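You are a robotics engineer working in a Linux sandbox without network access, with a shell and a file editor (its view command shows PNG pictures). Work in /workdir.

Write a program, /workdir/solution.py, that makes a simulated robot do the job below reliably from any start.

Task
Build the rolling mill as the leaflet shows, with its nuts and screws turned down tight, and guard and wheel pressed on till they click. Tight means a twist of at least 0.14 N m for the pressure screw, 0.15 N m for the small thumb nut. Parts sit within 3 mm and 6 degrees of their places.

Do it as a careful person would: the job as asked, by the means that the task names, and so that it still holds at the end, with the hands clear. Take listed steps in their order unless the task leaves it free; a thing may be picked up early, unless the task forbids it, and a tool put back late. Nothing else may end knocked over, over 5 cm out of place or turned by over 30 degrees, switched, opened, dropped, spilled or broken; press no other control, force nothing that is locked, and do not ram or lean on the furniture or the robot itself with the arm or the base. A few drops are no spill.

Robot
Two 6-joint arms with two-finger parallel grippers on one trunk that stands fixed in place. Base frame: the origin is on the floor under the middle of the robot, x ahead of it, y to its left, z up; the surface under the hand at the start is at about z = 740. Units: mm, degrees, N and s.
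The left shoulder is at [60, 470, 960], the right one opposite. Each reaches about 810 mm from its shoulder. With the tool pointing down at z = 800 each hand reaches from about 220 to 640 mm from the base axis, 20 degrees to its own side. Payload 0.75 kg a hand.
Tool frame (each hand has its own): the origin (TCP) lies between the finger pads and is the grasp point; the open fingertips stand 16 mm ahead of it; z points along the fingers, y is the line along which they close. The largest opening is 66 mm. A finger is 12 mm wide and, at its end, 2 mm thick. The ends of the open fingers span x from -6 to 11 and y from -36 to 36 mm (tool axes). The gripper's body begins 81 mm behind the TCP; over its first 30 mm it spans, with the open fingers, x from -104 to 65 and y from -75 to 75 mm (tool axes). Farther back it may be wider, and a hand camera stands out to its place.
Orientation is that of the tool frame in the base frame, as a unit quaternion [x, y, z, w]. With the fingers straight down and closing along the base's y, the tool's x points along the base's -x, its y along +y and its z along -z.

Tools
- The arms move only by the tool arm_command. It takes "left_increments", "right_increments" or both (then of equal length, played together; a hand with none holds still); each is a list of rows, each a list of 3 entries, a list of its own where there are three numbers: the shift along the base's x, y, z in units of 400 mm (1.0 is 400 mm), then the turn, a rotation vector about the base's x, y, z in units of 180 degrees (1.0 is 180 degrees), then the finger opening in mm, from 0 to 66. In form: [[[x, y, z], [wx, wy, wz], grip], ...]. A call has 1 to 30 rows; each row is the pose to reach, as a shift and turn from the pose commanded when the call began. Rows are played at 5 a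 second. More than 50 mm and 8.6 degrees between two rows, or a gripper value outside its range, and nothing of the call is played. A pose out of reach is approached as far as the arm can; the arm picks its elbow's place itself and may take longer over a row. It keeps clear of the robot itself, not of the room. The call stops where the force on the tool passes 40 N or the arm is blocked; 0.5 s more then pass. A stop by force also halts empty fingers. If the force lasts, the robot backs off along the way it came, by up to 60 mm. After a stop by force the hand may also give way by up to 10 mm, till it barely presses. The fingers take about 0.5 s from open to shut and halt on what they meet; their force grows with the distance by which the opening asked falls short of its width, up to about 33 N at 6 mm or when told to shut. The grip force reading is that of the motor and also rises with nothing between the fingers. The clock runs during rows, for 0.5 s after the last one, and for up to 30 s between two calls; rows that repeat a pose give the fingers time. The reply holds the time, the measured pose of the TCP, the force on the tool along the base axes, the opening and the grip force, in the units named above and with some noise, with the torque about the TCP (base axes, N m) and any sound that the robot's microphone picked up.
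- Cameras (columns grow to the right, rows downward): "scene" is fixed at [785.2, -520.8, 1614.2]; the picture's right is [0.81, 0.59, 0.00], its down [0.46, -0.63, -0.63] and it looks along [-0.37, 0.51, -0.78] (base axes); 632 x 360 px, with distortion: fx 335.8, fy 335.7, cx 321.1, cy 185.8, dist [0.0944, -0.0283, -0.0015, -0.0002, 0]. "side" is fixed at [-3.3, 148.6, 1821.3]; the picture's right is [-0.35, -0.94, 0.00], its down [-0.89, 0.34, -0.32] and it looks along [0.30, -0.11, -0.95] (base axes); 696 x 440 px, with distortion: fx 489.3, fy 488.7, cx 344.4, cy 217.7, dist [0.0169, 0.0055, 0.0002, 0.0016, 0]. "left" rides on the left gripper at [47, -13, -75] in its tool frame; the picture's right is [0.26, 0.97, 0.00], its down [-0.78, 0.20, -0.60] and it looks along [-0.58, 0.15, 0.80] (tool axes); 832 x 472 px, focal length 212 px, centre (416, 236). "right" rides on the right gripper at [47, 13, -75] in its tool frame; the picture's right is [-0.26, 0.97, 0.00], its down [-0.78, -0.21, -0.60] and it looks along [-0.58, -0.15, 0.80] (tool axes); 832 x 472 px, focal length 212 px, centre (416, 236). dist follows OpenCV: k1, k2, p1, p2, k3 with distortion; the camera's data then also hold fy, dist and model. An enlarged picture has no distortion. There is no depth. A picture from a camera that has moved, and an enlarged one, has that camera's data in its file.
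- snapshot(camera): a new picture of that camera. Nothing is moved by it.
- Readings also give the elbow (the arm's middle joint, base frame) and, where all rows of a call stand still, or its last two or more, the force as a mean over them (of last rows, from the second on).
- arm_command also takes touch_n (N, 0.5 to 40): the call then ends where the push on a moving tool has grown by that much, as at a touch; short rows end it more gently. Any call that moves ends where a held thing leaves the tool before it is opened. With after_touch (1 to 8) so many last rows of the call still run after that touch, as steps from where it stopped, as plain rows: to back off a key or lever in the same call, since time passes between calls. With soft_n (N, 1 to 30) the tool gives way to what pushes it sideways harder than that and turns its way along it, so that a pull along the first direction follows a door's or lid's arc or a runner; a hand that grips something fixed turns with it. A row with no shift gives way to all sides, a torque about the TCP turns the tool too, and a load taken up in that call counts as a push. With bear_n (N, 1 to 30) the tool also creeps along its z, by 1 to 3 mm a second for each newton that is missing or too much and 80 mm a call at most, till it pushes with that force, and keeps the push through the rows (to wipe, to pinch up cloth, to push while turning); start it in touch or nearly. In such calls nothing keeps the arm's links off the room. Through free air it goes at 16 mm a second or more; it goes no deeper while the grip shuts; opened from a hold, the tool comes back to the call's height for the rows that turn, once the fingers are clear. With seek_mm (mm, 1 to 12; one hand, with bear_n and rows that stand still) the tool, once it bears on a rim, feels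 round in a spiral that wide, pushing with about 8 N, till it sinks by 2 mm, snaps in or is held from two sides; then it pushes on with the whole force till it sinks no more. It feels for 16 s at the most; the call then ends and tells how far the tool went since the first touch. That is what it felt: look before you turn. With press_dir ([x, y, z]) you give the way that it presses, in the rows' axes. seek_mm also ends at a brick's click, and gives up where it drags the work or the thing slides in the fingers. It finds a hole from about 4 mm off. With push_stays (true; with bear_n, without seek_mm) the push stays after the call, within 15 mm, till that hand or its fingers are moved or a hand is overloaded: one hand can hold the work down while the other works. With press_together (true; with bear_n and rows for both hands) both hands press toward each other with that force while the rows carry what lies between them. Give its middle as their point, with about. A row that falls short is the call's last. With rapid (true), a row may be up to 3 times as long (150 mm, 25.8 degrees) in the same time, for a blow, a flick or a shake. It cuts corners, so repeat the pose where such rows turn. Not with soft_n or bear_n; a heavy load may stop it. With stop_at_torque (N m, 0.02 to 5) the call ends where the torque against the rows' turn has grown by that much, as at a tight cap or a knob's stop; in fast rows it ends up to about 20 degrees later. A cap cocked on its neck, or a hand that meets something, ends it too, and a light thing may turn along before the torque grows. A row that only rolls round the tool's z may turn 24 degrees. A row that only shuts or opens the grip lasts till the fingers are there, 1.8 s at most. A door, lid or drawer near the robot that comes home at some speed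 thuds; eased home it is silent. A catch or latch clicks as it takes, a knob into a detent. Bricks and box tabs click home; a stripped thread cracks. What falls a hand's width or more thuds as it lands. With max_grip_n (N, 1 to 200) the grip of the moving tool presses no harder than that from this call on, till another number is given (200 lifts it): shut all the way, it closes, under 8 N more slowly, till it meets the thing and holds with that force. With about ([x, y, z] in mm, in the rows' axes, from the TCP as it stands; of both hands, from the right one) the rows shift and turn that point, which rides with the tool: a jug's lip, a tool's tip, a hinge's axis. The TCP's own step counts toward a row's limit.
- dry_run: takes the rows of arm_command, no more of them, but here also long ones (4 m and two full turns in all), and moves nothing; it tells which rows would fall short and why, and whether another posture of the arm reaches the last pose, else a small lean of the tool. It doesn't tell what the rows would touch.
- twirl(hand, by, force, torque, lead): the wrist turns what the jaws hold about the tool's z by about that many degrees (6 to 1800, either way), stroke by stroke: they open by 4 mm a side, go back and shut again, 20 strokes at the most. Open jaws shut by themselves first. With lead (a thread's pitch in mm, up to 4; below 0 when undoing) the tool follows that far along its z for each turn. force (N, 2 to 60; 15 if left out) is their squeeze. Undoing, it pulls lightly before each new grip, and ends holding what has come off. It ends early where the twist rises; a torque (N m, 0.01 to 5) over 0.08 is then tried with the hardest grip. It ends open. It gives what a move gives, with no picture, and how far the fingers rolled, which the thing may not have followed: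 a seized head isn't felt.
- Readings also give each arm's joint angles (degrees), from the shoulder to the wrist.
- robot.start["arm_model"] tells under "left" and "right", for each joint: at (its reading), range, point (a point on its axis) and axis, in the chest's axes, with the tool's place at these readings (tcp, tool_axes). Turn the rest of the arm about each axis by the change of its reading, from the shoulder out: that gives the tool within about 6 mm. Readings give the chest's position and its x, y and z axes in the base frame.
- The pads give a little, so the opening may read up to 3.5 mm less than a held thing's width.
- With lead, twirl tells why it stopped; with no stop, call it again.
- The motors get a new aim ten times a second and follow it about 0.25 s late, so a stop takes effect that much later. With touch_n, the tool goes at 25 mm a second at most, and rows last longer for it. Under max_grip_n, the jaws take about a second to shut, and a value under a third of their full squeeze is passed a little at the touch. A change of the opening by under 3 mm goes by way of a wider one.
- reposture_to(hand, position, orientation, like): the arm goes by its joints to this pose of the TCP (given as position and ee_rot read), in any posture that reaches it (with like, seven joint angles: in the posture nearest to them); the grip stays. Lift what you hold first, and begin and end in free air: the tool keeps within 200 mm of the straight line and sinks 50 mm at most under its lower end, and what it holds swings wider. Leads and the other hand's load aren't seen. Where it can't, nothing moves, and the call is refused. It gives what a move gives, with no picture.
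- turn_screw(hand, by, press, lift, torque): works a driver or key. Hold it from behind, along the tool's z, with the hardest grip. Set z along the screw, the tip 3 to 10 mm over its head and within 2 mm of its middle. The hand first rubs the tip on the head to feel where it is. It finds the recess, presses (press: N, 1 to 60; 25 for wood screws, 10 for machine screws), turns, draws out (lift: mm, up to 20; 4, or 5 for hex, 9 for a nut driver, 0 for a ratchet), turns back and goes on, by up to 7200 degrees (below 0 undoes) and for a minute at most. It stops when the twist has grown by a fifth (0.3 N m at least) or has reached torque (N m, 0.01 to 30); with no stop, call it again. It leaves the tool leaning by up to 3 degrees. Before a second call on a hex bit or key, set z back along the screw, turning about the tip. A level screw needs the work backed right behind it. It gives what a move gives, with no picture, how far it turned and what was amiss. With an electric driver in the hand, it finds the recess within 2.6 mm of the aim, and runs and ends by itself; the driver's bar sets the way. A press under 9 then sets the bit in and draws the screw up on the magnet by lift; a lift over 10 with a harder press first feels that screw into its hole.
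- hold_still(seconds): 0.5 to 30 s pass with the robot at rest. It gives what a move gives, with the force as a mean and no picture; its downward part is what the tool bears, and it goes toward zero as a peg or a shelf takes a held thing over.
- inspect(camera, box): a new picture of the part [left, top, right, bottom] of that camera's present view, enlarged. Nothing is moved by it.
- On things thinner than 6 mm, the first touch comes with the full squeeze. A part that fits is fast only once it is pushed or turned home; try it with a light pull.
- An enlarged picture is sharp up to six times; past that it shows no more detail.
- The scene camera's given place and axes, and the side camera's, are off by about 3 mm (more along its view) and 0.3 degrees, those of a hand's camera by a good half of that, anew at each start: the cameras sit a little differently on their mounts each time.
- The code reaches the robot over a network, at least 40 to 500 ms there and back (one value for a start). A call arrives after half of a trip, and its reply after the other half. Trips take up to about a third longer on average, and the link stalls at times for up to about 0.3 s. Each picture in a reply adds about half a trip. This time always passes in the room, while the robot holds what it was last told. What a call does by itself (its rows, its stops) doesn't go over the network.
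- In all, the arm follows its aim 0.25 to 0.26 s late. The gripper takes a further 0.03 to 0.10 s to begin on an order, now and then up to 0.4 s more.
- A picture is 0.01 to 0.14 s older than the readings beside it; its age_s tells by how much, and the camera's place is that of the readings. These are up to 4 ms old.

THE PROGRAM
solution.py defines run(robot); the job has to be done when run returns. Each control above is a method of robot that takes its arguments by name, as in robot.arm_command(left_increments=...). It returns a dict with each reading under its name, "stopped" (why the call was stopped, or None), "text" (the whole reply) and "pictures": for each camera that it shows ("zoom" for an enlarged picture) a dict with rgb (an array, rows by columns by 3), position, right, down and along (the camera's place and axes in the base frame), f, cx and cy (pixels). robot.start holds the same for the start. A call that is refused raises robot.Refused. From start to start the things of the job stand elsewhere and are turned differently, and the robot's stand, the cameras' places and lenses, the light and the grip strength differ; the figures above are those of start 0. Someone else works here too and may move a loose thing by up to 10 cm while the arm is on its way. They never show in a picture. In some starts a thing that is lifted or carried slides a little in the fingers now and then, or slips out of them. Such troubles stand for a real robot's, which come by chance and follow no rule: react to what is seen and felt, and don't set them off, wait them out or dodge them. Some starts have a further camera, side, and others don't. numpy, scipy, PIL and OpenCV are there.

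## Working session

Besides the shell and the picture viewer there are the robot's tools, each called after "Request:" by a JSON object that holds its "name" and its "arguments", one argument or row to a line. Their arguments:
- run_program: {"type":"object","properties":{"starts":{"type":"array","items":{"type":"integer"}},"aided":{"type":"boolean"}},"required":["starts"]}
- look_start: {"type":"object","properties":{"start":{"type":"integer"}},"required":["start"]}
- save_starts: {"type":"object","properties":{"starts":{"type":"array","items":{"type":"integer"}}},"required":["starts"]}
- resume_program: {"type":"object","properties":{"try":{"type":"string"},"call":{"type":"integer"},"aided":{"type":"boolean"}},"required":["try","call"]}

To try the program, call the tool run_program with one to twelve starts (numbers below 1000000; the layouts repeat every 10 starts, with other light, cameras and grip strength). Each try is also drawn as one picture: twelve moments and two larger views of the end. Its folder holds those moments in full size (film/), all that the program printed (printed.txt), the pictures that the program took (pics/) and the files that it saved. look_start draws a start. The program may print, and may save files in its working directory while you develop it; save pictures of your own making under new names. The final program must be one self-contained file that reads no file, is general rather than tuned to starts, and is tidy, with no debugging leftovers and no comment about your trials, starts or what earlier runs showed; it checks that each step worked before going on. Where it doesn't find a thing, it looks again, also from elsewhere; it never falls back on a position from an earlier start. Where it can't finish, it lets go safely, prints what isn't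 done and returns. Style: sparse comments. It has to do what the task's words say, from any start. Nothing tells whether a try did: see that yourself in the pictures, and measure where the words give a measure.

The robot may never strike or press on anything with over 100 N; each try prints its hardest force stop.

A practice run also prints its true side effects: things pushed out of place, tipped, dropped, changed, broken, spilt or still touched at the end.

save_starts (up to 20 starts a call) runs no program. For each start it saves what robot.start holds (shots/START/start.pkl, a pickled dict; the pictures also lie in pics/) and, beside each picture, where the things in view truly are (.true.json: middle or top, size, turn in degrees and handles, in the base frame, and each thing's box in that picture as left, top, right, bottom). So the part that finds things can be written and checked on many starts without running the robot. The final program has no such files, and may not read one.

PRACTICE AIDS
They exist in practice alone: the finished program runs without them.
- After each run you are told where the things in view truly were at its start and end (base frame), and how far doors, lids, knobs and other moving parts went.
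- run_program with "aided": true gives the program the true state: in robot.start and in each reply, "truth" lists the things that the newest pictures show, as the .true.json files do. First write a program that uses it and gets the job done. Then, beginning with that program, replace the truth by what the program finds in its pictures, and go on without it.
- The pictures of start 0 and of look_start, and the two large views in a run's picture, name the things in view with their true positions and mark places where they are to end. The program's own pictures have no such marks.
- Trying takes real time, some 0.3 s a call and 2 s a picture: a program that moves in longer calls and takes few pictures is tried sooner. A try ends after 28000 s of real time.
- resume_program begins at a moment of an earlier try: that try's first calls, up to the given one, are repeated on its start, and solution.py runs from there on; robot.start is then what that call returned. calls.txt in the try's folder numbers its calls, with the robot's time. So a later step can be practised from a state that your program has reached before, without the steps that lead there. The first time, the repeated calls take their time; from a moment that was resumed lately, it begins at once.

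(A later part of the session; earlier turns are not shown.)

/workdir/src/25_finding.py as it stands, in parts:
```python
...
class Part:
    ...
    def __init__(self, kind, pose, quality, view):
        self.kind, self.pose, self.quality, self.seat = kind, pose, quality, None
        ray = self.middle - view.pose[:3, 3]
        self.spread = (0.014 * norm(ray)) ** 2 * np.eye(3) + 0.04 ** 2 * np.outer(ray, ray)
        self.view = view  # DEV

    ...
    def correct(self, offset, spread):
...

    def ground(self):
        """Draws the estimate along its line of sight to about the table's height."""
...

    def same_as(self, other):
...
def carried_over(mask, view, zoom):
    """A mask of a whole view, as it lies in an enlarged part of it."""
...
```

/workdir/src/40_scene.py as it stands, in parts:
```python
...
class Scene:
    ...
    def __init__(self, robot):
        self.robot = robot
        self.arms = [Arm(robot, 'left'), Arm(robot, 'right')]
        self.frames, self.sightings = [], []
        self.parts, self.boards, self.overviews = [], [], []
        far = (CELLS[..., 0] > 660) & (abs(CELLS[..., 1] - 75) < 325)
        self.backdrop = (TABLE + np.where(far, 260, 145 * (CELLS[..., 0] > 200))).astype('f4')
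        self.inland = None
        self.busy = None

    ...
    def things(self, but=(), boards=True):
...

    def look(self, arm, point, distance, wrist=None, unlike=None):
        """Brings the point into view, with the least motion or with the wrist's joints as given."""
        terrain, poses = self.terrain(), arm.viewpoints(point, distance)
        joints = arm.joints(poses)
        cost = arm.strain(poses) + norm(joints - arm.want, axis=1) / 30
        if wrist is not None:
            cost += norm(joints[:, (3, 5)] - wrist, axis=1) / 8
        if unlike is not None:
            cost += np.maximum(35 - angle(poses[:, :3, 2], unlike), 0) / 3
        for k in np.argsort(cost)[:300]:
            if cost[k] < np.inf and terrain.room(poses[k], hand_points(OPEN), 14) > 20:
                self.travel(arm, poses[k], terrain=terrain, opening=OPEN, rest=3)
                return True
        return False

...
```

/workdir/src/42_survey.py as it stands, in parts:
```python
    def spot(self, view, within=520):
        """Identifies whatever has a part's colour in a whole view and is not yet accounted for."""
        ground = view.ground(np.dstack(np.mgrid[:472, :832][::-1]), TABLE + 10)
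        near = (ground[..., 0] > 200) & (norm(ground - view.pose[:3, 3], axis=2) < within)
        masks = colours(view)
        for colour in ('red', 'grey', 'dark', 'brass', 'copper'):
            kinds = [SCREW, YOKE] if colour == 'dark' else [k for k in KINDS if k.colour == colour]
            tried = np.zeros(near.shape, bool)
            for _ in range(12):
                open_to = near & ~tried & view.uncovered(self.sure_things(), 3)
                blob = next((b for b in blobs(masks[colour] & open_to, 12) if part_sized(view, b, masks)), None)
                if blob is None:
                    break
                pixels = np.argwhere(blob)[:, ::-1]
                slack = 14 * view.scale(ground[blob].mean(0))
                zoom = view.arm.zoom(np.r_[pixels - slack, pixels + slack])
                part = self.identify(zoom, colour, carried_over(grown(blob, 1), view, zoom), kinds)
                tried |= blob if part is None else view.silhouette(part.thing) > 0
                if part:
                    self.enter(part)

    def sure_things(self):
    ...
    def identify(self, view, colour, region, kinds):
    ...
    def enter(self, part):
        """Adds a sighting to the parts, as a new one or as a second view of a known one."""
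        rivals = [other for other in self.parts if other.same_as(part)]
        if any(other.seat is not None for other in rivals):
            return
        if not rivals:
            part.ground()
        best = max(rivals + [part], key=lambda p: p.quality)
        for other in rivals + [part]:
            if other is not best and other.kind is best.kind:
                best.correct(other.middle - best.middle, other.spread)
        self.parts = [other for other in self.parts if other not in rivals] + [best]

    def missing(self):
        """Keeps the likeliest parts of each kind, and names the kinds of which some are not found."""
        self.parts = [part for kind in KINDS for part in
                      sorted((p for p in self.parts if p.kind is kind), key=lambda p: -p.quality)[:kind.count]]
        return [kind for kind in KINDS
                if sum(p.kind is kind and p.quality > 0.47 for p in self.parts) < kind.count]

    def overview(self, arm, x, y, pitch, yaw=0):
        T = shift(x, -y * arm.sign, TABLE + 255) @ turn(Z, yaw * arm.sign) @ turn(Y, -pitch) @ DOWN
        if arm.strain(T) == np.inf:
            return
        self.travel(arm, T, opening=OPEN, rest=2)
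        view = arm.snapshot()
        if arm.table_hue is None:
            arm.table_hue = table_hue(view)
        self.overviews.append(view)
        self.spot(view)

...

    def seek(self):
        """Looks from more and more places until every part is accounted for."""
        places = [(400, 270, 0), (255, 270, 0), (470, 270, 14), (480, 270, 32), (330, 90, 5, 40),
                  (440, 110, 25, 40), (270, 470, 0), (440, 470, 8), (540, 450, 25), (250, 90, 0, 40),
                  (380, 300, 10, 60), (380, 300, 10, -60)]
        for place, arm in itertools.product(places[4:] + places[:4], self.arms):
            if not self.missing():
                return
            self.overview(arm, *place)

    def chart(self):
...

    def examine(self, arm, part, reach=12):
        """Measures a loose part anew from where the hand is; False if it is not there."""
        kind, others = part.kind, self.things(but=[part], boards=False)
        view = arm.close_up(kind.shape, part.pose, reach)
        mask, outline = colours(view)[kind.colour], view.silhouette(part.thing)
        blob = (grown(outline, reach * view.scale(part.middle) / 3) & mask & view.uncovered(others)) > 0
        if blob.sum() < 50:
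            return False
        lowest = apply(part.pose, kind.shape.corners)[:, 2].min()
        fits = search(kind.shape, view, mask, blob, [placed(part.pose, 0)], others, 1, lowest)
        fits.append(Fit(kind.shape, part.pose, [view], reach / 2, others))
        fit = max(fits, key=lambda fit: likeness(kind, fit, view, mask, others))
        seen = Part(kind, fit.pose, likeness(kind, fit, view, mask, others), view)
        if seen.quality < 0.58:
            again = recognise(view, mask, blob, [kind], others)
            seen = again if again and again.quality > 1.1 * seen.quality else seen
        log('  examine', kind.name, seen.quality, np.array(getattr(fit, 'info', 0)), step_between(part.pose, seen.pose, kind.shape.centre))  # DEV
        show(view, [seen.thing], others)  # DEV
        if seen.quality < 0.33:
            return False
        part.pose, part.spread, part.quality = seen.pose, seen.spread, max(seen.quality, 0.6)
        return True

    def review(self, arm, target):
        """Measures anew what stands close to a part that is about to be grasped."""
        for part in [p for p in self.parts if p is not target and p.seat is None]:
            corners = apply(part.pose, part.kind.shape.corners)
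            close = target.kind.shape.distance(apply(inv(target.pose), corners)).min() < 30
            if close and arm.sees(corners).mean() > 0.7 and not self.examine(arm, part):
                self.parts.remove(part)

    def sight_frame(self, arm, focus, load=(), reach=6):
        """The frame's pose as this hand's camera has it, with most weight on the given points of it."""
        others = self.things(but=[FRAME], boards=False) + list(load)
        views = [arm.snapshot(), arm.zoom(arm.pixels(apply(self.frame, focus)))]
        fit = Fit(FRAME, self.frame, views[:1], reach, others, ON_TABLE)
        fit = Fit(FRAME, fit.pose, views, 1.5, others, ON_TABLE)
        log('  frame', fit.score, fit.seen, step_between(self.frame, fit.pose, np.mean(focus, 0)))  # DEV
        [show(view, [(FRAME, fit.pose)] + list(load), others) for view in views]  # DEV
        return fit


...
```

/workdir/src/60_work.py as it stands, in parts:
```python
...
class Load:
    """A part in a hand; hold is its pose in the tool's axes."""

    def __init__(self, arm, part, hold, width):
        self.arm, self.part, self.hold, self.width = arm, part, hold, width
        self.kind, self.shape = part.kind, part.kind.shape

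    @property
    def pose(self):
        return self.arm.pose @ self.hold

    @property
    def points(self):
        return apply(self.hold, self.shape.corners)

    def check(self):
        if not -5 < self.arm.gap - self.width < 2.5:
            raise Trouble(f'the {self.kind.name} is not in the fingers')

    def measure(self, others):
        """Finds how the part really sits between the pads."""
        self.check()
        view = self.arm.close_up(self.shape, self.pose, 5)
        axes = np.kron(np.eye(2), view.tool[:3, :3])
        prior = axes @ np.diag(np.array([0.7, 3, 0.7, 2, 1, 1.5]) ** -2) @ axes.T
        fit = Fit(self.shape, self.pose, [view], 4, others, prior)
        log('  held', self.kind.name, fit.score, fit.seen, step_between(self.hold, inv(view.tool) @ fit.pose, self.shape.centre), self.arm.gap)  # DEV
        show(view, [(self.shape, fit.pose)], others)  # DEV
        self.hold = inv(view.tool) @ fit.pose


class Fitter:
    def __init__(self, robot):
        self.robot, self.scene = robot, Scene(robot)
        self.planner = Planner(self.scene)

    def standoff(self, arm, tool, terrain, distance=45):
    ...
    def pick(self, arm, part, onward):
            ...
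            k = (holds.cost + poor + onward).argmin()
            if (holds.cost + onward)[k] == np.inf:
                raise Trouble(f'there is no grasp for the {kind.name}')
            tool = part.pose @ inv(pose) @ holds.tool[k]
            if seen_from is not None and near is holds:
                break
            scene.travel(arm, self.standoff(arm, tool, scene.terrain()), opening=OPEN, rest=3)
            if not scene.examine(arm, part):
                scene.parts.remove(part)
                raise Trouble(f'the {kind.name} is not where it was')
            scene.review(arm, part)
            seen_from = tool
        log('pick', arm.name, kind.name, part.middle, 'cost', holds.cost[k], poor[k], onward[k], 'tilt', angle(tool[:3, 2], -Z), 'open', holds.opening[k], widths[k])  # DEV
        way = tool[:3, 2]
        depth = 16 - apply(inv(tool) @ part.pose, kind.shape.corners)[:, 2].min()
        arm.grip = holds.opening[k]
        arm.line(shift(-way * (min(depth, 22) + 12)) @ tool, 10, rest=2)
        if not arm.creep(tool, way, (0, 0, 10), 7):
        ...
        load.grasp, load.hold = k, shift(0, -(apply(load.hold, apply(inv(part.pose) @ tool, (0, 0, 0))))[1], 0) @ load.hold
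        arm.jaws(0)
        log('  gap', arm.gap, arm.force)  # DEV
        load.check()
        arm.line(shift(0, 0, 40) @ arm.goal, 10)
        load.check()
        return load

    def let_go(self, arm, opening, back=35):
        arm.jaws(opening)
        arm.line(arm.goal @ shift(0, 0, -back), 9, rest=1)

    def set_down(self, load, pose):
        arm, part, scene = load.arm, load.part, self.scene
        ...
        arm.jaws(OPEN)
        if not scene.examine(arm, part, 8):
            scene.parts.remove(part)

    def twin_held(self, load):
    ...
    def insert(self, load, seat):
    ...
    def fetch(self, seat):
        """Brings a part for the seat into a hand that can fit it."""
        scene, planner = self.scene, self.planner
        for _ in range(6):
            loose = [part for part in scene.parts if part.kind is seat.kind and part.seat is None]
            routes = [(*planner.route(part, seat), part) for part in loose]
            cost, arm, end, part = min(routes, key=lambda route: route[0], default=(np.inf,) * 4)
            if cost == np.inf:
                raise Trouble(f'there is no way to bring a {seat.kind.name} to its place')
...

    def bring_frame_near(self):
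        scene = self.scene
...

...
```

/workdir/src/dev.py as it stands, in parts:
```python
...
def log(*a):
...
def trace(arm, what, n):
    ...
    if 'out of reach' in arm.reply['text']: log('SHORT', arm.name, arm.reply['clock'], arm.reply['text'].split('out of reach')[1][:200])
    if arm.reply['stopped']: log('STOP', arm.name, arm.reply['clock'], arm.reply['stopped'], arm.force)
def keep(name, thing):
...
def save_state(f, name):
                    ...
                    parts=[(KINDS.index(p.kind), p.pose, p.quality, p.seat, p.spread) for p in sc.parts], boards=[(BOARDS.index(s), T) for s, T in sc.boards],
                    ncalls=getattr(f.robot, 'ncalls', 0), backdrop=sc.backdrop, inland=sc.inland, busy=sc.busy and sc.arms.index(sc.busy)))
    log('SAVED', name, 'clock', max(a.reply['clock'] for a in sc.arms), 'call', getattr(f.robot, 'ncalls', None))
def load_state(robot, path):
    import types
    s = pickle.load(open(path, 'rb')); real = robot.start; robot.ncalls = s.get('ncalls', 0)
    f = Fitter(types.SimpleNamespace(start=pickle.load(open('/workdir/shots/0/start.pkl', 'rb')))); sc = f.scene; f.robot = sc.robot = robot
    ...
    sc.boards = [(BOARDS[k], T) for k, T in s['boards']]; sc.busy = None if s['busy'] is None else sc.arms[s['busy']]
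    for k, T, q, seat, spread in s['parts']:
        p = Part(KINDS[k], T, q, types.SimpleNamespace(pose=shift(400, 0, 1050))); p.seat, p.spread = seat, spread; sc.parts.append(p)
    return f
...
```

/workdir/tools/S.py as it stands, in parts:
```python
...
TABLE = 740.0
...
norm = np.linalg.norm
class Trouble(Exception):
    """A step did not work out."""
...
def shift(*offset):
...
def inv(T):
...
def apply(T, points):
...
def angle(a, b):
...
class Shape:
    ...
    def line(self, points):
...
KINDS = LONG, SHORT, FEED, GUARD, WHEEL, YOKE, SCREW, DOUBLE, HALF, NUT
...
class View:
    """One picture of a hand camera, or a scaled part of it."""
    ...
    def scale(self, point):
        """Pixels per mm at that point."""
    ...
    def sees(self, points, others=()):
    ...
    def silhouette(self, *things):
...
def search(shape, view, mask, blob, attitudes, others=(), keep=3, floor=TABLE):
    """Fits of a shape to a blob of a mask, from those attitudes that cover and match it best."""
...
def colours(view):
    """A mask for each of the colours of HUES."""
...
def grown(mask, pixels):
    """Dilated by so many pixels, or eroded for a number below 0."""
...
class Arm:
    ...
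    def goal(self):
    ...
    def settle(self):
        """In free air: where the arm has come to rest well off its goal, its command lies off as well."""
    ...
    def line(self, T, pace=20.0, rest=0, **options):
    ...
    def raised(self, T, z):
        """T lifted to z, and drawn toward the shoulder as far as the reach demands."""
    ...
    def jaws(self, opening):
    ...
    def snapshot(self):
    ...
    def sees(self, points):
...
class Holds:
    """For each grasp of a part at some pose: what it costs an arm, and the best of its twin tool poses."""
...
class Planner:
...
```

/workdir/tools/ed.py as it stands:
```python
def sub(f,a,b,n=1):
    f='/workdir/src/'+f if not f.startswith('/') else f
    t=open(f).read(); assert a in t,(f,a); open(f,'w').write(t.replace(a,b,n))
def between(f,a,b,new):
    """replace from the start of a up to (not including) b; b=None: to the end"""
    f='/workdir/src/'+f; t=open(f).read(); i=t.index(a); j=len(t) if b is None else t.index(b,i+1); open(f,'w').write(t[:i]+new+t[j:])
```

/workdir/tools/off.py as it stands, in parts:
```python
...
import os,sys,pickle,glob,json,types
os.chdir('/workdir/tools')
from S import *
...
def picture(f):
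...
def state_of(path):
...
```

```bash
cd /workdir; cat > /tmp/e3.py <<'EOF'
import sys; sys.path.insert(0,'/workdir/tools')
from ed import *
sub('40_scene.py',"self.parts, self.boards, self.overviews = [], [], []","self.parts, self.boards, self.overviews = [], [], []\n        self.traces, self.decoys = [], []")
sub('42_survey.py','''                pixels = np.argwhere(blob)[:, ::-1]
                slack = 14 * view.scale(ground[blob].mean(0))
                zoom = view.arm.zoom(np.r_[pixels - slack, pixels + slack])
                part = self.identify(zoom, colour, carried_over(grown(blob, 1), view, zoom), kinds)
                tried |= blob if part is None else view.silhouette(part.thing) > 0
                if part:
                    self.enter(part)
''','''                pixels, place = np.argwhere(blob)[:, ::-1], ground[blob].mean(0)
                tried |= blob
                if not self.missing() and any(norm(place - at) < 25 for shade, at in self.decoys if shade == colour):
                    continue
                slack = 14 * view.scale(place)
                zoom = view.arm.zoom(np.r_[pixels - slack, pixels + slack])
                part = self.identify(zoom, colour, carried_over(grown(blob, 1), view, zoom), kinds)
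                log('  spot', colour, place, part and (part.kind.name, part.quality, part.middle))  # DEV
                if part:
                    tried = tried & ~blob | (view.silhouette(part.thing) > 0)
                    self.enter(part)
                else:
                    self.decoys.append((colour, place))
''')
between('42_survey.py','    def missing(self):','    def overview(','''    def missing(self):
        """The kinds of which some parts are not found."""
        return [kind for kind in KINDS
                if sum(p.kind is kind and p.quality > 0.47 for p in self.parts) < kind.count]

    def weed(self):
        """Keeps the likeliest parts of each kind."""
        self.parts = [part for kind in KINDS for part in
                      sorted((p for p in self.parts if p.kind is kind), key=lambda p: -p.quality)[:kind.count]]

    def lose(self, part):
        log('lost', part.kind.name, part.middle)  # DEV
        self.parts.remove(part)
        self.traces.append(part.middle)

''')
sub('42_survey.py','''            if not self.missing():
                return
            self.overview(arm, *place)
''','''            if not set(kinds) & set(self.missing()):
                return
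            self.overview(arm, *place)

    def track(self):
        """Looks, from several sides, round the places where parts have gone astray."""
        while self.traces:
            point, unlike = np.r_[self.traces.pop()[:2], TABLE + 15], []
            arms = sorted(self.arms, key=lambda arm: norm(point - arm.shoulder) - 150 * (arm is self.busy))
            for arm, distance in zip(np.repeat(arms, (3, 2)), (260, 230, 300, 260, 230)):
                if self.missing() and self.look(arm, point, distance, unlike=unlike):
                    view = arm.snapshot()
                    unlike.append(point - view.pose[:3, 3])
                    self.update(view, 480)
''')
sub('42_survey.py','def seek(self):\n        """Looks from more and more places until every part is accounted for."""','def seek(self, kinds=KINDS):\n        """Looks from more and more places until the parts of those kinds are accounted for."""')
sub('42_survey.py','''        self.missing()
        masks''','''        self.weed()
        masks''')
sub('40_scene.py','''        if unlike is not None:
            cost += np.maximum(35 - angle(poses[:, :3, 2], unlike), 0) / 3
''','''        for ray in unlike:
            cost += np.maximum(35 - angle(poses[:, :3, 2], ray), 0) / 3
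''')
sub('40_scene.py','wrist=None, unlike=None','wrist=None, unlike=()')
sub('40_scene.py','"""Brings the point into view, with the least motion or with the wrist\'s joints as given."""','"""Brings the point into view: with the least motion, the wrist as given, or unlike some earlier rays."""')
between('42_survey.py','    def review(self, arm, target):','    def sight_frame(','''    def update(self, view, within):
        """Takes in what has gone from the nearer part of a whole view, and what has come into it."""
        masks = colours(view)
        for part in [p for p in self.parts if p.seat is None and norm(p.middle - view.pose[:3, 3]) < within]:
            corners = apply(part.pose, part.kind.shape.corners)
            if view.sees(corners, self.things(but=[part], boards=False)).mean() > 0.9:
                body = view.silhouette(part.thing)
                if masks[part.kind.colour][grown(body, 7 * view.scale(part.middle)) > 0].sum() < 0.12 * body.sum():
                    self.lose(part)
        self.spot(view, within)

    def review(self, arm, target):
        """Measures anew what stands close to a part that is about to be grasped."""
        for part in [p for p in self.parts if p is not target and p.seat is None]:
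            corners = apply(part.pose, part.kind.shape.corners)
            close = target.kind.shape.distance(apply(inv(target.pose), corners)).min() < 30
            if close and arm.sees(corners).mean() > 0.7:
                self.examine(arm, part, least=0.5)
        self.update(arm.snapshot(), 260)

''')
sub('42_survey.py','def examine(self, arm, part, reach=12):','def examine(self, arm, part, reach=12, least=0.33):')
sub('42_survey.py','if seen.quality < 0.33:','if seen.quality < least:')
sub('42_survey.py','''        best = max(rivals + [part], key=lambda p: p.quality)
        for other in rivals + [part]:
            if other is not best and other.kind is best.kind:
                best.correct(other.middle - best.middle, other.spread)
        self.parts = [other for other in self.parts if other not in rivals] + [best]
''','''        best = max(rivals + [part], key=lambda p: p.quality + p.examined)
        for other in rivals + [part]:
            if other is not best and other.kind is best.kind and not best.examined:
                best.correct(other.middle - best.middle, other.spread)
        self.parts = [other for other in self.parts if other not in rivals] + [best]
''')
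sub('42_survey.py',"        part.pose, part.spread, part.quality = seen.pose, seen.spread, max(seen.quality, 0.6)\n","        part.pose, part.spread, part.quality, part.examined = seen.pose, seen.spread, max(seen.quality, 0.6), True\n")
sub('25_finding.py',"self.kind, self.pose, self.quality, self.seat = kind, pose, quality, None","self.kind, self.pose, self.quality, self.seat, self.examined = kind, pose, quality, None, False")
sub('42_survey.py','''        rivals = [other for other in self.parts if other.same_as(part)]
        if any(other.seat is not None for other in rivals):
            return
''','''        rivals = [other for other in self.parts if other.seat is None and other.same_as(part)]
''')

W='60_work.py'
between(W,'    def check(self):','    def measure(','''    @property
    def held(self):
        return -5 < self.arm.gap - self.width < 2.5

    def check(self):
        if not self.held:
            raise Trouble(f'the {self.kind.name} is not in the fingers')

''')
sub(W,"        self.planner = Planner(self.scene)\n","        self.planner, self.load = Planner(self.scene), None\n")
sub(W,'''                scene.parts.remove(part)
                raise Trouble(f'the {kind.name} is not where it was')''','''                scene.lose(part)
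                raise Trouble(f'the {kind.name} is not where it was')''')
sub(W,'''        arm.jaws(0)
        log('  gap', arm.gap, arm.force)  # DEV
        load.check()
        arm.line(shift(0, 0, 40) @ arm.goal, 10)''','''        arm.jaws(0)
        log('  gap', arm.gap, arm.force)  # DEV
        if not load.held:
            self.let_go(arm, holds.opening[k])
            raise Trouble(f'the fingers have missed the {kind.name}')
        self.load = load
        arm.line(shift(0, 0, 40) @ arm.goal, 10)''')
sub(W,'''    def let_go(self, arm, opening, back=35):
        arm.jaws(opening)
        arm.line(arm.goal @ shift(0, 0, -back), 9, rest=1)
''','''    def let_go(self, arm, opening, back=35, way=None):
        arm.jaws(opening)
        self.load = None
        arm.line(shift(-back * (arm.goal[:3, 2] if way is None else way)) @ arm.goal, 9, rest=2)
''')
sub(W,'''        if not scene.examine(arm, part, 8):
            scene.parts.remove(part)''','''        if not scene.examine(arm, part, 8):
            scene.lose(part)
            scene.track()''')
sub(W,'''        arm.jaws(opening)
        arm.line(shift(-way * (min(seat.travel, 60) + 20)) @ arm.goal, 9, rest=2)
        part.seat = seat.pose @ twin
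''','''        load.check()
        self.let_go(arm, opening, min(seat.travel, 60) + 20, way)
        part.seat, part.quality = seat.pose @ twin, 2
''')
sub(W,'''        for _ in range(6):
            loose = [part for part in scene.parts if part.kind is seat.kind and part.seat is None]
''','''        for _ in range(6):
            if all(part.seat is not None for part in scene.parts if part.kind is seat.kind):
                scene.seek([seat.kind])
            loose = [part for part in scene.parts if part.kind is seat.kind and part.seat is None]
''')
sub(W,'''    def bring_frame_near(self):''','''    def recover(self):
        """Gets the hand clear and empty after some trouble, and finds what has gone astray."""
        scene, load = self.scene, self.load
        if load and not load.held:
            load.part.pose = load.pose
            scene.lose(load.part)
            load = self.load = None
        if scene.busy:
            arm = scene.busy
            arm.line(arm.raised(arm.goal, min(arm.goal[2, 3] + 40, TABLE + 260)), 10, rest=3)
            arm.settle()
        if load:
            self.put_aside(load)
        scene.track()

    def put_aside(self, load):
        terrain = self.scene.terrain([load.part])
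        stops = self.planner.stops(load.kind, terrain)
        costs = [Holds(load.arm, load.kind, T, terrain).cost[load.grasp] + norm((T - load.pose)[:3, 3]) / 100 for T in stops]
        if min(costs, default=np.inf) == np.inf:
            raise Trouble(f'there is no place to put the {load.kind.name} down')
        self.set_down(load, stops[np.argmin(costs)])

    def persist(self, step, *details):
        """Does a step, anew each time that it goes wrong."""
        for attempt in range(8):
            try:
                if attempt:
                    self.recover()
                return step(*details)
            except Trouble as trouble:
                log('TROUBLE', trouble)  # DEV
                last = trouble
        raise last

    def fit(self, seat):
        self.insert(self.fetch(seat), seat)

    def bring_frame_near(self):''')
EOF
python3 /tmp/e3.py
python3 - <<'EOF'
import sys; sys.path.insert(0,'/workdir/tools')
from ed import *
sub('dev.py',"p.seat, p.spread = seat, spread;","p.seat, p.spread = seat, spread; p.quality = 2 if seat is not None else q;")
sub('dev.py',"busy=sc.busy and sc.arms.index(sc.busy)))","busy=sc.busy and sc.arms.index(sc.busy), decoys=sc.decoys))")
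sub('dev.py',"    for k, T, q, seat, spread in s['parts']:","    sc.decoys = s.get('decoys', [])\n    for k, T, q, seat, spread in s['parts']:")
sub('dev.py',"    if arm.reply['stopped']: log(","    for line in arm.reply['text'].split('\\n'):\n        if re.search('sound|click|thud|crack|heard', line, re.I): log('SOUND', arm.reply['clock'], line[:200])\n    if arm.reply['stopped']: log(")
sub('dev.py',"robot.ncalls = s.get('ncalls', 0)","robot.ncalls = s.get('ncalls', 0)")
EOF
tools/R 025_start25/step3 "for i in (4,5,6,7):
    for seat in STEPS[i]: f.persist(f.fit,seat)
    save_state(f,f'step{i}')"
```

```text
2018 lines
resume call 411
```

Request:
{"name": "resume_program", "arguments": {
  "try": "025_start25",
  "call": 411
}}

```text
start 25: the program ran to its end; ended at 702 s after 78 calls; force stops 3, the hardest at 43 N; side effects: none; picture: runs/026_start25/film.png
truly, at the start (base frame, mm): mill frame middle [427.0, 41.0, 810.0], turned 98.0 degrees; long roller middle [459.0, 260.0, 773.0], turned 0.0 degrees; short roller middle [522.0, 274.0, 773.0], turned 0.0 degrees; half bearing middle [277.0, -68.0, 748.0], turned -101.0 degrees; double bearing middle [475.0, 407.0, 752.0], turned 64.0 degrees; half bearing middle [393.0, 330.0, 757.0], turned -90.0 degrees; feed table middle [634.0, -247.0, 773.0], turned 8.0 degrees; cheek yoke middle [310.0, -437.0, 749.0], turned -64.0 degrees; half bearing middle [406.0, 423.0, 748.0], turned -173.0 degrees; double bearing middle [562.0, 79.0, 756.0], turned -101.0 degrees; half bearing middle [321.0, 330.0, 757.0], turned -90.0 degrees; feed table middle [423.0, -287.0, 782.0], turned 162.0 degrees; cheek yoke middle [400.0, -113.0, 749.0], turned -84.0 degrees; pressure screw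 middle [551.0, -98.0, 770.0], turned 50.0 degrees; small thumb nut middle [685.0, -350.0, 747.0], turned 14.0 degrees; small thumb nut middle [272.0, -119.0, 747.0], turned 1.0 degrees
truly, at the end (base frame, mm): mill frame middle [323.0, 6.0, 810.0], turned 97.0 degrees; long roller middle [321.0, 25.0, 799.0], turned -174.0 degrees; short roller middle [319.0, 7.0, 849.0], turned -176.0 degrees; half bearing middle [327.0, -27.0, 792.0], turned -84.0 degrees; double bearing middle [327.0, -27.0, 816.0], turned -82.0 degrees; half bearing middle [436.0, 32.0, 752.0], turned -119.0 degrees; feed table middle [634.0, -247.0, 773.0], turned 8.0 degrees; cheek yoke middle [310.0, -437.0, 749.0], turned -64.0 degrees; half bearing middle [317.0, 63.0, 792.0], turned 96.0 degrees; double bearing middle [322.0, 64.0, 855.0], turned -83.0 degrees; half bearing middle [319.0, 330.0, 757.0], turned -90.0 degrees; feed table middle [423.0, -287.0, 782.0], turned 162.0 degrees; cheek yoke middle [400.0, -113.0, 749.0], turned -84.0 degrees; pressure screw middle [551.0, -98.0, 770.0], turned 50.0 degrees; small thumb nut middle [685.0, -350.0, 747.0], turned 14.0 degrees; small thumb nut middle [272.0, -119.0, 747.0], turned 1.0 degrees
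           ~~~~~~~~~~^^^^^^
  File "solution.py", line 1924, in fetch
    return self.pick(arm, part, planner.at_seat(arm, seat, terrain).cost)
           ~~~~~~~~~^^^^^^^^^^^^^^^^^^^^^^^^^^^^^^^^^^^^^^^^^^^^^^^^^^^^^
  File "solution.py", line 1801, in pick
    scene.travel(arm, self.standoff(arm, tool, scene.terrain()), opening=OPEN, rest=3)
    ~~~~~~~~~~~~^^^^^^^^^^^^^^^^^^^^^^^^^^^^^^^^^^^^^^^^^^^^^^^^^^^^^^^^^^^^^^^^^^^^^^
  File "solution.py", line 1189, in travel
    raise Trouble(f'the {arm.name} arm met something on its way')
<run_path>.Trouble: the left arm met something on its way
```

```bash
cd /workdir; tools/L 26 | head -60; python3 tools/ov.py 26 3 560 f1 f2 f3 f4 f5 f6
```

```text
route half bearing 2.92 left seat 595.30
 examine half bearing 0.79 [0.8 1. 0. 1. ] [ 1. -0.26 0.07 -1.25 0.08 1.58]
pick left half bearing [391.95 329.83 755.65] cost 0.00 1.37 1.54 tilt 0.98 open 37.00 25
 held half bearing 0.81 0.67 [-0.56 -2.16 -0.24 -0.46 0.5 0.65] 24.20
STOP left 622.10 stopped in row 5 (left hand): the force on the tool passed its limit at 40 N (the readings are from after the stop); the commanded pose is now the measur
 engage half bearing before [-0.89 -0.95 -0.04 1.62 -1.53 36.13] in -14.48 of 9 [-1.38 -0.77 -0.13 2.23 -1.87 35.48] [-4.8 6.5 -0.2]
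 held half bearing 0.81 0.66 [-0.41 -1.79 -0.14 -0.31 -0.1 -4.96] 24.40
 engage half bearing before [-1.28 -0.84 -0.14 2.89 -0.43 40.78] in -18.03 of 9 [-2.3 -0.82 0.27 2.91 -3.37 39.06] [ 1.3 -1.9 28. ]
 held half bearing 0.83 0.74 [-0.15 -2.31 -0.31 -0.06 0.05 -0.71] 24.60
STOP left 637.90 stopped in row 4 (left hand): the force on the tool passed its limit at 42 N (the readings are from after the stop); the commanded pose is now the measur
 engage half bearing before [-1.37 -0.47 0.55 1.41 -3.31 37.91] in -17.52 of 9 [-1.93 -0.64 0.49 0.98 -3.78 38.54] [-1.5 0.6 4.7]
 held half bearing 0.80 0.75 [-0.07 -3.33 -0.01 0.12 -0.01 -0.9 ] 24.60
 engage half bearing before [-1.44 -0.57 -0.1 2.13 -2.08 39.21] in -14.45 of 9 [-2.66 -0.91 0.07 0.63 -5.89 35.46] [ 4.7 -5.3 23. ]
 held half bearing 0.82 0.80 [-0.38 -5.65 0.04 0.24 0.08 -4.52] 24.60
STOP left 653.50 stopped in row 3 (left hand): the force on the tool passed its limit at 43 N (the readings are from after the stop); the commanded pose is now the measur
 engage half bearing before [-1.04 -0.95 -0.38 -2.98 -3.37 39.64] in -19.23 of 9 [-1.17 -0.62 -0.26 -3.27 -3.3 40.2 ] [-8.2 11.1 -2.6]
TROUBLE the half bearing does not go in
SHORT left 663.10 , approached as far as the arm can: row 17 (row 17: joint 2 at its end (1 is at the shoulder); short by 12.0 mm and 2.0 degrees) right_position: [248.4,
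TROUBLE the left arm met something on its way
 settle [ 0.51 0.24 -0.24 7.53 -6.58 9.79]
 held half bearing 0.75 0.74 [ 0.43 -3.3 -0.17 1. -0.23 -1.43] 24.60
STOP left 676.60 stopped in row 2 (left hand): the arm was blocked; the commanded pose is now the measured one [ 2.3 -2.4 0.5]
set down half bearing [ -8.09 -3.69 -0.37 -10.95 12.8 140.81] [-13.3 14.6 -11.6]
SOUND 679.20 heard: thud
 examine half bearing 0.73 [0.13 0.04 0.11 1. ] [ -60.15 66.6 19.52 -2.2 -35.61 -141.72]
route half bearing 3.01 left seat 682.10
SHORT left 685.00 , approached as far as the arm can: row 1 (row 1: joint 3 at its end (1 is at the shoulder); short by 13.0 mm and 0.0 degrees) right_position: [248.4, -
TROUBLE the left arm met something on its way
SHORT left 686.00 , approached as far as the arm can: row 2 (row 2: joint 3 at its end (1 is at the shoulder); short by 9.0 mm and 0.0 degrees) right_position: [248.4, -4
route half bearing 3.01 left seat 686.00
SHORT left 688.50 , approached as far as the arm can: row 1 (row 1: joint 3 at its end (1 is at the shoulder); short by 26.0 mm and 3.0 degrees) right_position: [248.4, -
TROUBLE the left arm met something on its way
SHORT left 689.50 , approached as far as the arm can: row 2 (row 2: joint 3 at its end (1 is at the shoulder); short by 10.0 mm and 0.0 degrees) right_position: [248.4, -
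route half bearing 3.01 left seat 689.50
SHORT left 691.90 , approached as far as the arm can: row 1 (row 1: joint 3 at its end (1 is at the shoulder); short by 28.0 mm and 3.0 degrees) right_position: [248.4, -
TROUBLE the left arm met something on its way
SHORT left 692.80 , approached as far as the arm can: row 1 (row 1: joint 3 at its end (1 is at the shoulder); short by 19.0 mm and 2.0 degrees) right_position: [248.4, -
route half bearing 3.01 left seat 692.80
SHORT left 695.00 , approached as far as the arm can: row 1 (row 1: joint 3 at its end (1 is at the shoulder); short by 28.0 mm and 3.0 degrees) right_position: [248.4, -
TROUBLE the left arm met something on its way
SHORT left 695.90 , approached as far as the arm can: row 1 (row 1: joint 3 at its end (1 is at the shoulder); short by 19.0 mm and 2.0 degrees) right_position: [248.4, -
route half bearing 3.01 left seat 695.90
SHORT left 698.20 , approached as far as the arm can: row 1 (row 1: joint 3 at its end (1 is at the shoulder); short by 28.0 mm and 3.0 degrees) right_position: [248.4, -
TROUBLE the left arm met something on its way
SHORT left 699.10 , approached as far as the arm can: row 1 (row 1: joint 3 at its end (1 is at the shoulder); short by 19.0 mm and 2.0 degrees) right_position: [248.4, -
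route half bearing 3.01 left seat 699.10
SHORT left 701.50 , approached as far as the arm can: row 1 (row 1: joint 3 at its end (1 is at the shoulder); short by 28.0 mm and 3.0 degrees) right_position: [248.4, -
TROUBLE the left arm met something on its way
Traceback (most recent call last): | File "solution.py", line 146, in guarded | try: fn() | ~~^^ | File "solution.py", line 2016, in go | for seat in STEPS[i]: f.persist(
```

View /workdir/pics/m.png

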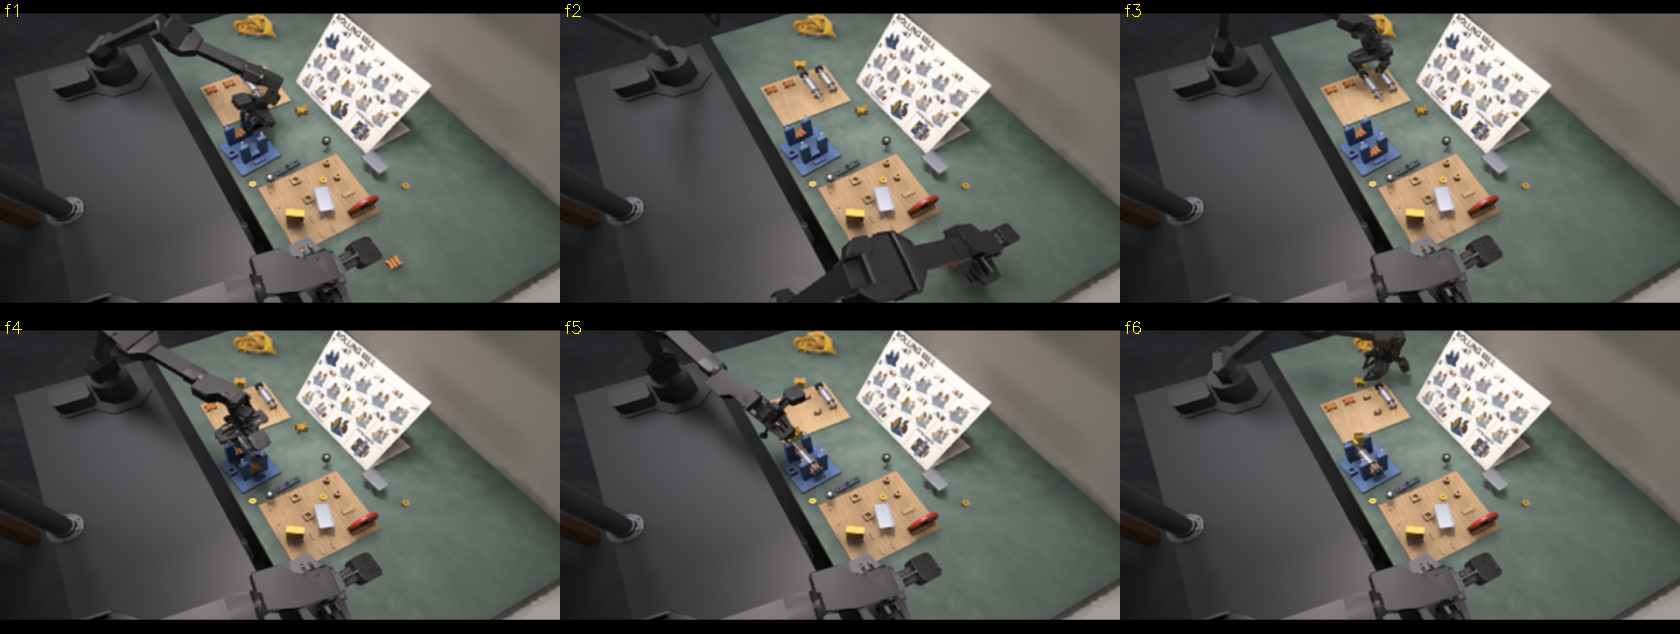

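```bash
cd /workdir; python3 - <<'EOF'
import pickle
s=pickle.load(open('/workdir/shots/0/start.pkl','rb'))
m=s['arm_model']['left']
print([(j['at'],j['range']) for j in (m['joints'] if isinstance(m,dict) and 'joints' in m else m)])
EOF
grep -n "SHORT" runs/026_start25/log.txt | head -2 | cut -c1-400; sed -n '/TROUBLE the half bearing does/,/thud/p' runs/026_start25/log.txt | cut -c1-200; tail -32 runs/026_start25/calls.txt | tr '\n' ' '
```

```text
61:SHORT left 663.10 , approached as far as the arm can: row 17 (row 17: joint 2 at its end (1 is at the shoulder); short by 12.0 mm and 2.0 degrees) right_position: [248.4, -498.8, 997.2] right_ee_rot: [0.018, 1.0, 0.004
73:SHORT left 685.00 , approached as far as the arm can: row 1 (row 1: joint 3 at its end (1 is at the shoulder); short by 13.0 mm and 0.0 degrees) right_position: [248.4, -498.8, 997.2] right_ee_rot: [0.018, 1.0, 0.004, 
TROUBLE the half bearing does not go in
SHORT left 663.10 , approached as far as the arm can: row 17 (row 17: joint 2 at its end (1 is at the shoulder); short by 12.0 mm and 2.0 degrees) right_position: [248.4, -498.8, 997.2] right_ee_rot: 
TROUBLE the left arm met something on its way
 settle [ 0.51 0.24 -0.24 7.53 -6.58 9.79]
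 held half bearing 0.75 0.74 [ 0.43 -3.3 -0.17 1. -0.23 -1.43] 24.60
 [o017]
STOP left 676.60 stopped in row 2 (left hand): the arm was blocked; the commanded pose is now the measured one [ 2.3 -2.4 0.5]
set down half bearing [ -8.09 -3.69 -0.37 -10.95 12.8 140.81] [-13.3 14.6 -11.6]
SOUND 679.20 heard: thud
458 647.5 s snapshot 459 647.7 s inspect 460 649.1 s arm_command 461 650.1 s arm_command 462 651.2 s arm_command 463 652.3 s arm_command 464 653.5 s arm_command 465 655.0 s arm_command 466 657.4 s arm_command 467 663.1 s arm_command 468 665.4 s arm_command 469 666.9 s arm_command 470 671.3 s arm_command 471 671.5 s inspect 472 675.0 s arm_command 473 676.6 s arm_command 474 678.1 s arm_command 475 679.2 s arm_command 476 681.0 s arm_command 477 682.1 s arm_command 478 682.3 s inspect 479 685.0 s arm_command 480 686.0 s arm_command 481 688.5 s arm_command 482 689.5 s arm_command 483 691.9 s arm_command 484 692.8 s arm_command 485 695.0 s arm_command 486 695.9 s arm_command 487 698.2 s arm_command 488 699.1 s arm_command 489 701.5 s arm_command Traceback (most recent call last):
  File "<stdin>", line 4, in <module>
TypeError: string indices must be integers, not 'str'
```

```bash
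cd /workdir; python3 - <<'EOF'
import pickle
s=pickle.load(open('/workdir/shots/0/start.pkl','rb'))
m=s['arm_model']['left']; print(m.keys()); print(m['at'],m['range'])
EOF
cd tools; cat > t13.py <<'EOF'
from off import *
f=state_of('/workdir/runs/025_start25/step3.pkl'); sc=f.scene; arm=sc.arms[0]
print(arm.errors)
for n in sorted(glob.glob('/workdir/runs/026_start25/pics/*.png'))[-3:]:
    v=View(picture(n),arm); print(n[-12:],v.joints,v.tool[:3,3],v.tool[:3,2])
EOF
python3 t13.py; cd ..; python3 tools/ov.py 26 3 560 f10 f11 17
```

```text
dict_keys(['at', 'range', 'point', 'axis', 'slides', 'tcp', 'tool_axes'])
[51.51, 15.33, 0.0, 81.41, -0.06, 83.99, 51.43] [[-175.0, 175.0], [-104.0, 70.0], [0.0, 0.0], [2.0, 178.0], [-175.0, 175.0], [-105.0, 126.0], [-175.0, 175.0]]
[-1.02  0.09 -0.11  2.59  0.23 -2.01  0.1  -0.02  0.03 -1.87 -0.84 -0.43]
510_zoom.png [55.13 31.19 76.58  6.64 75.74 59.33] [316.52  62.44 896.55] [-0.16 -0.04 -0.99]
522_zoom.png [ 48.43  61.28  21.56  -4.11 101.62 -11.61] [451.93  51.39 889.25] [-0.04  0.08 -1.  ]
530_zoom.png [ 48.11  55.89  18.95  -3.14 111.22 -12.18] [435.71  68.44 957.85] [-0.07  0.09 -0.99]
```

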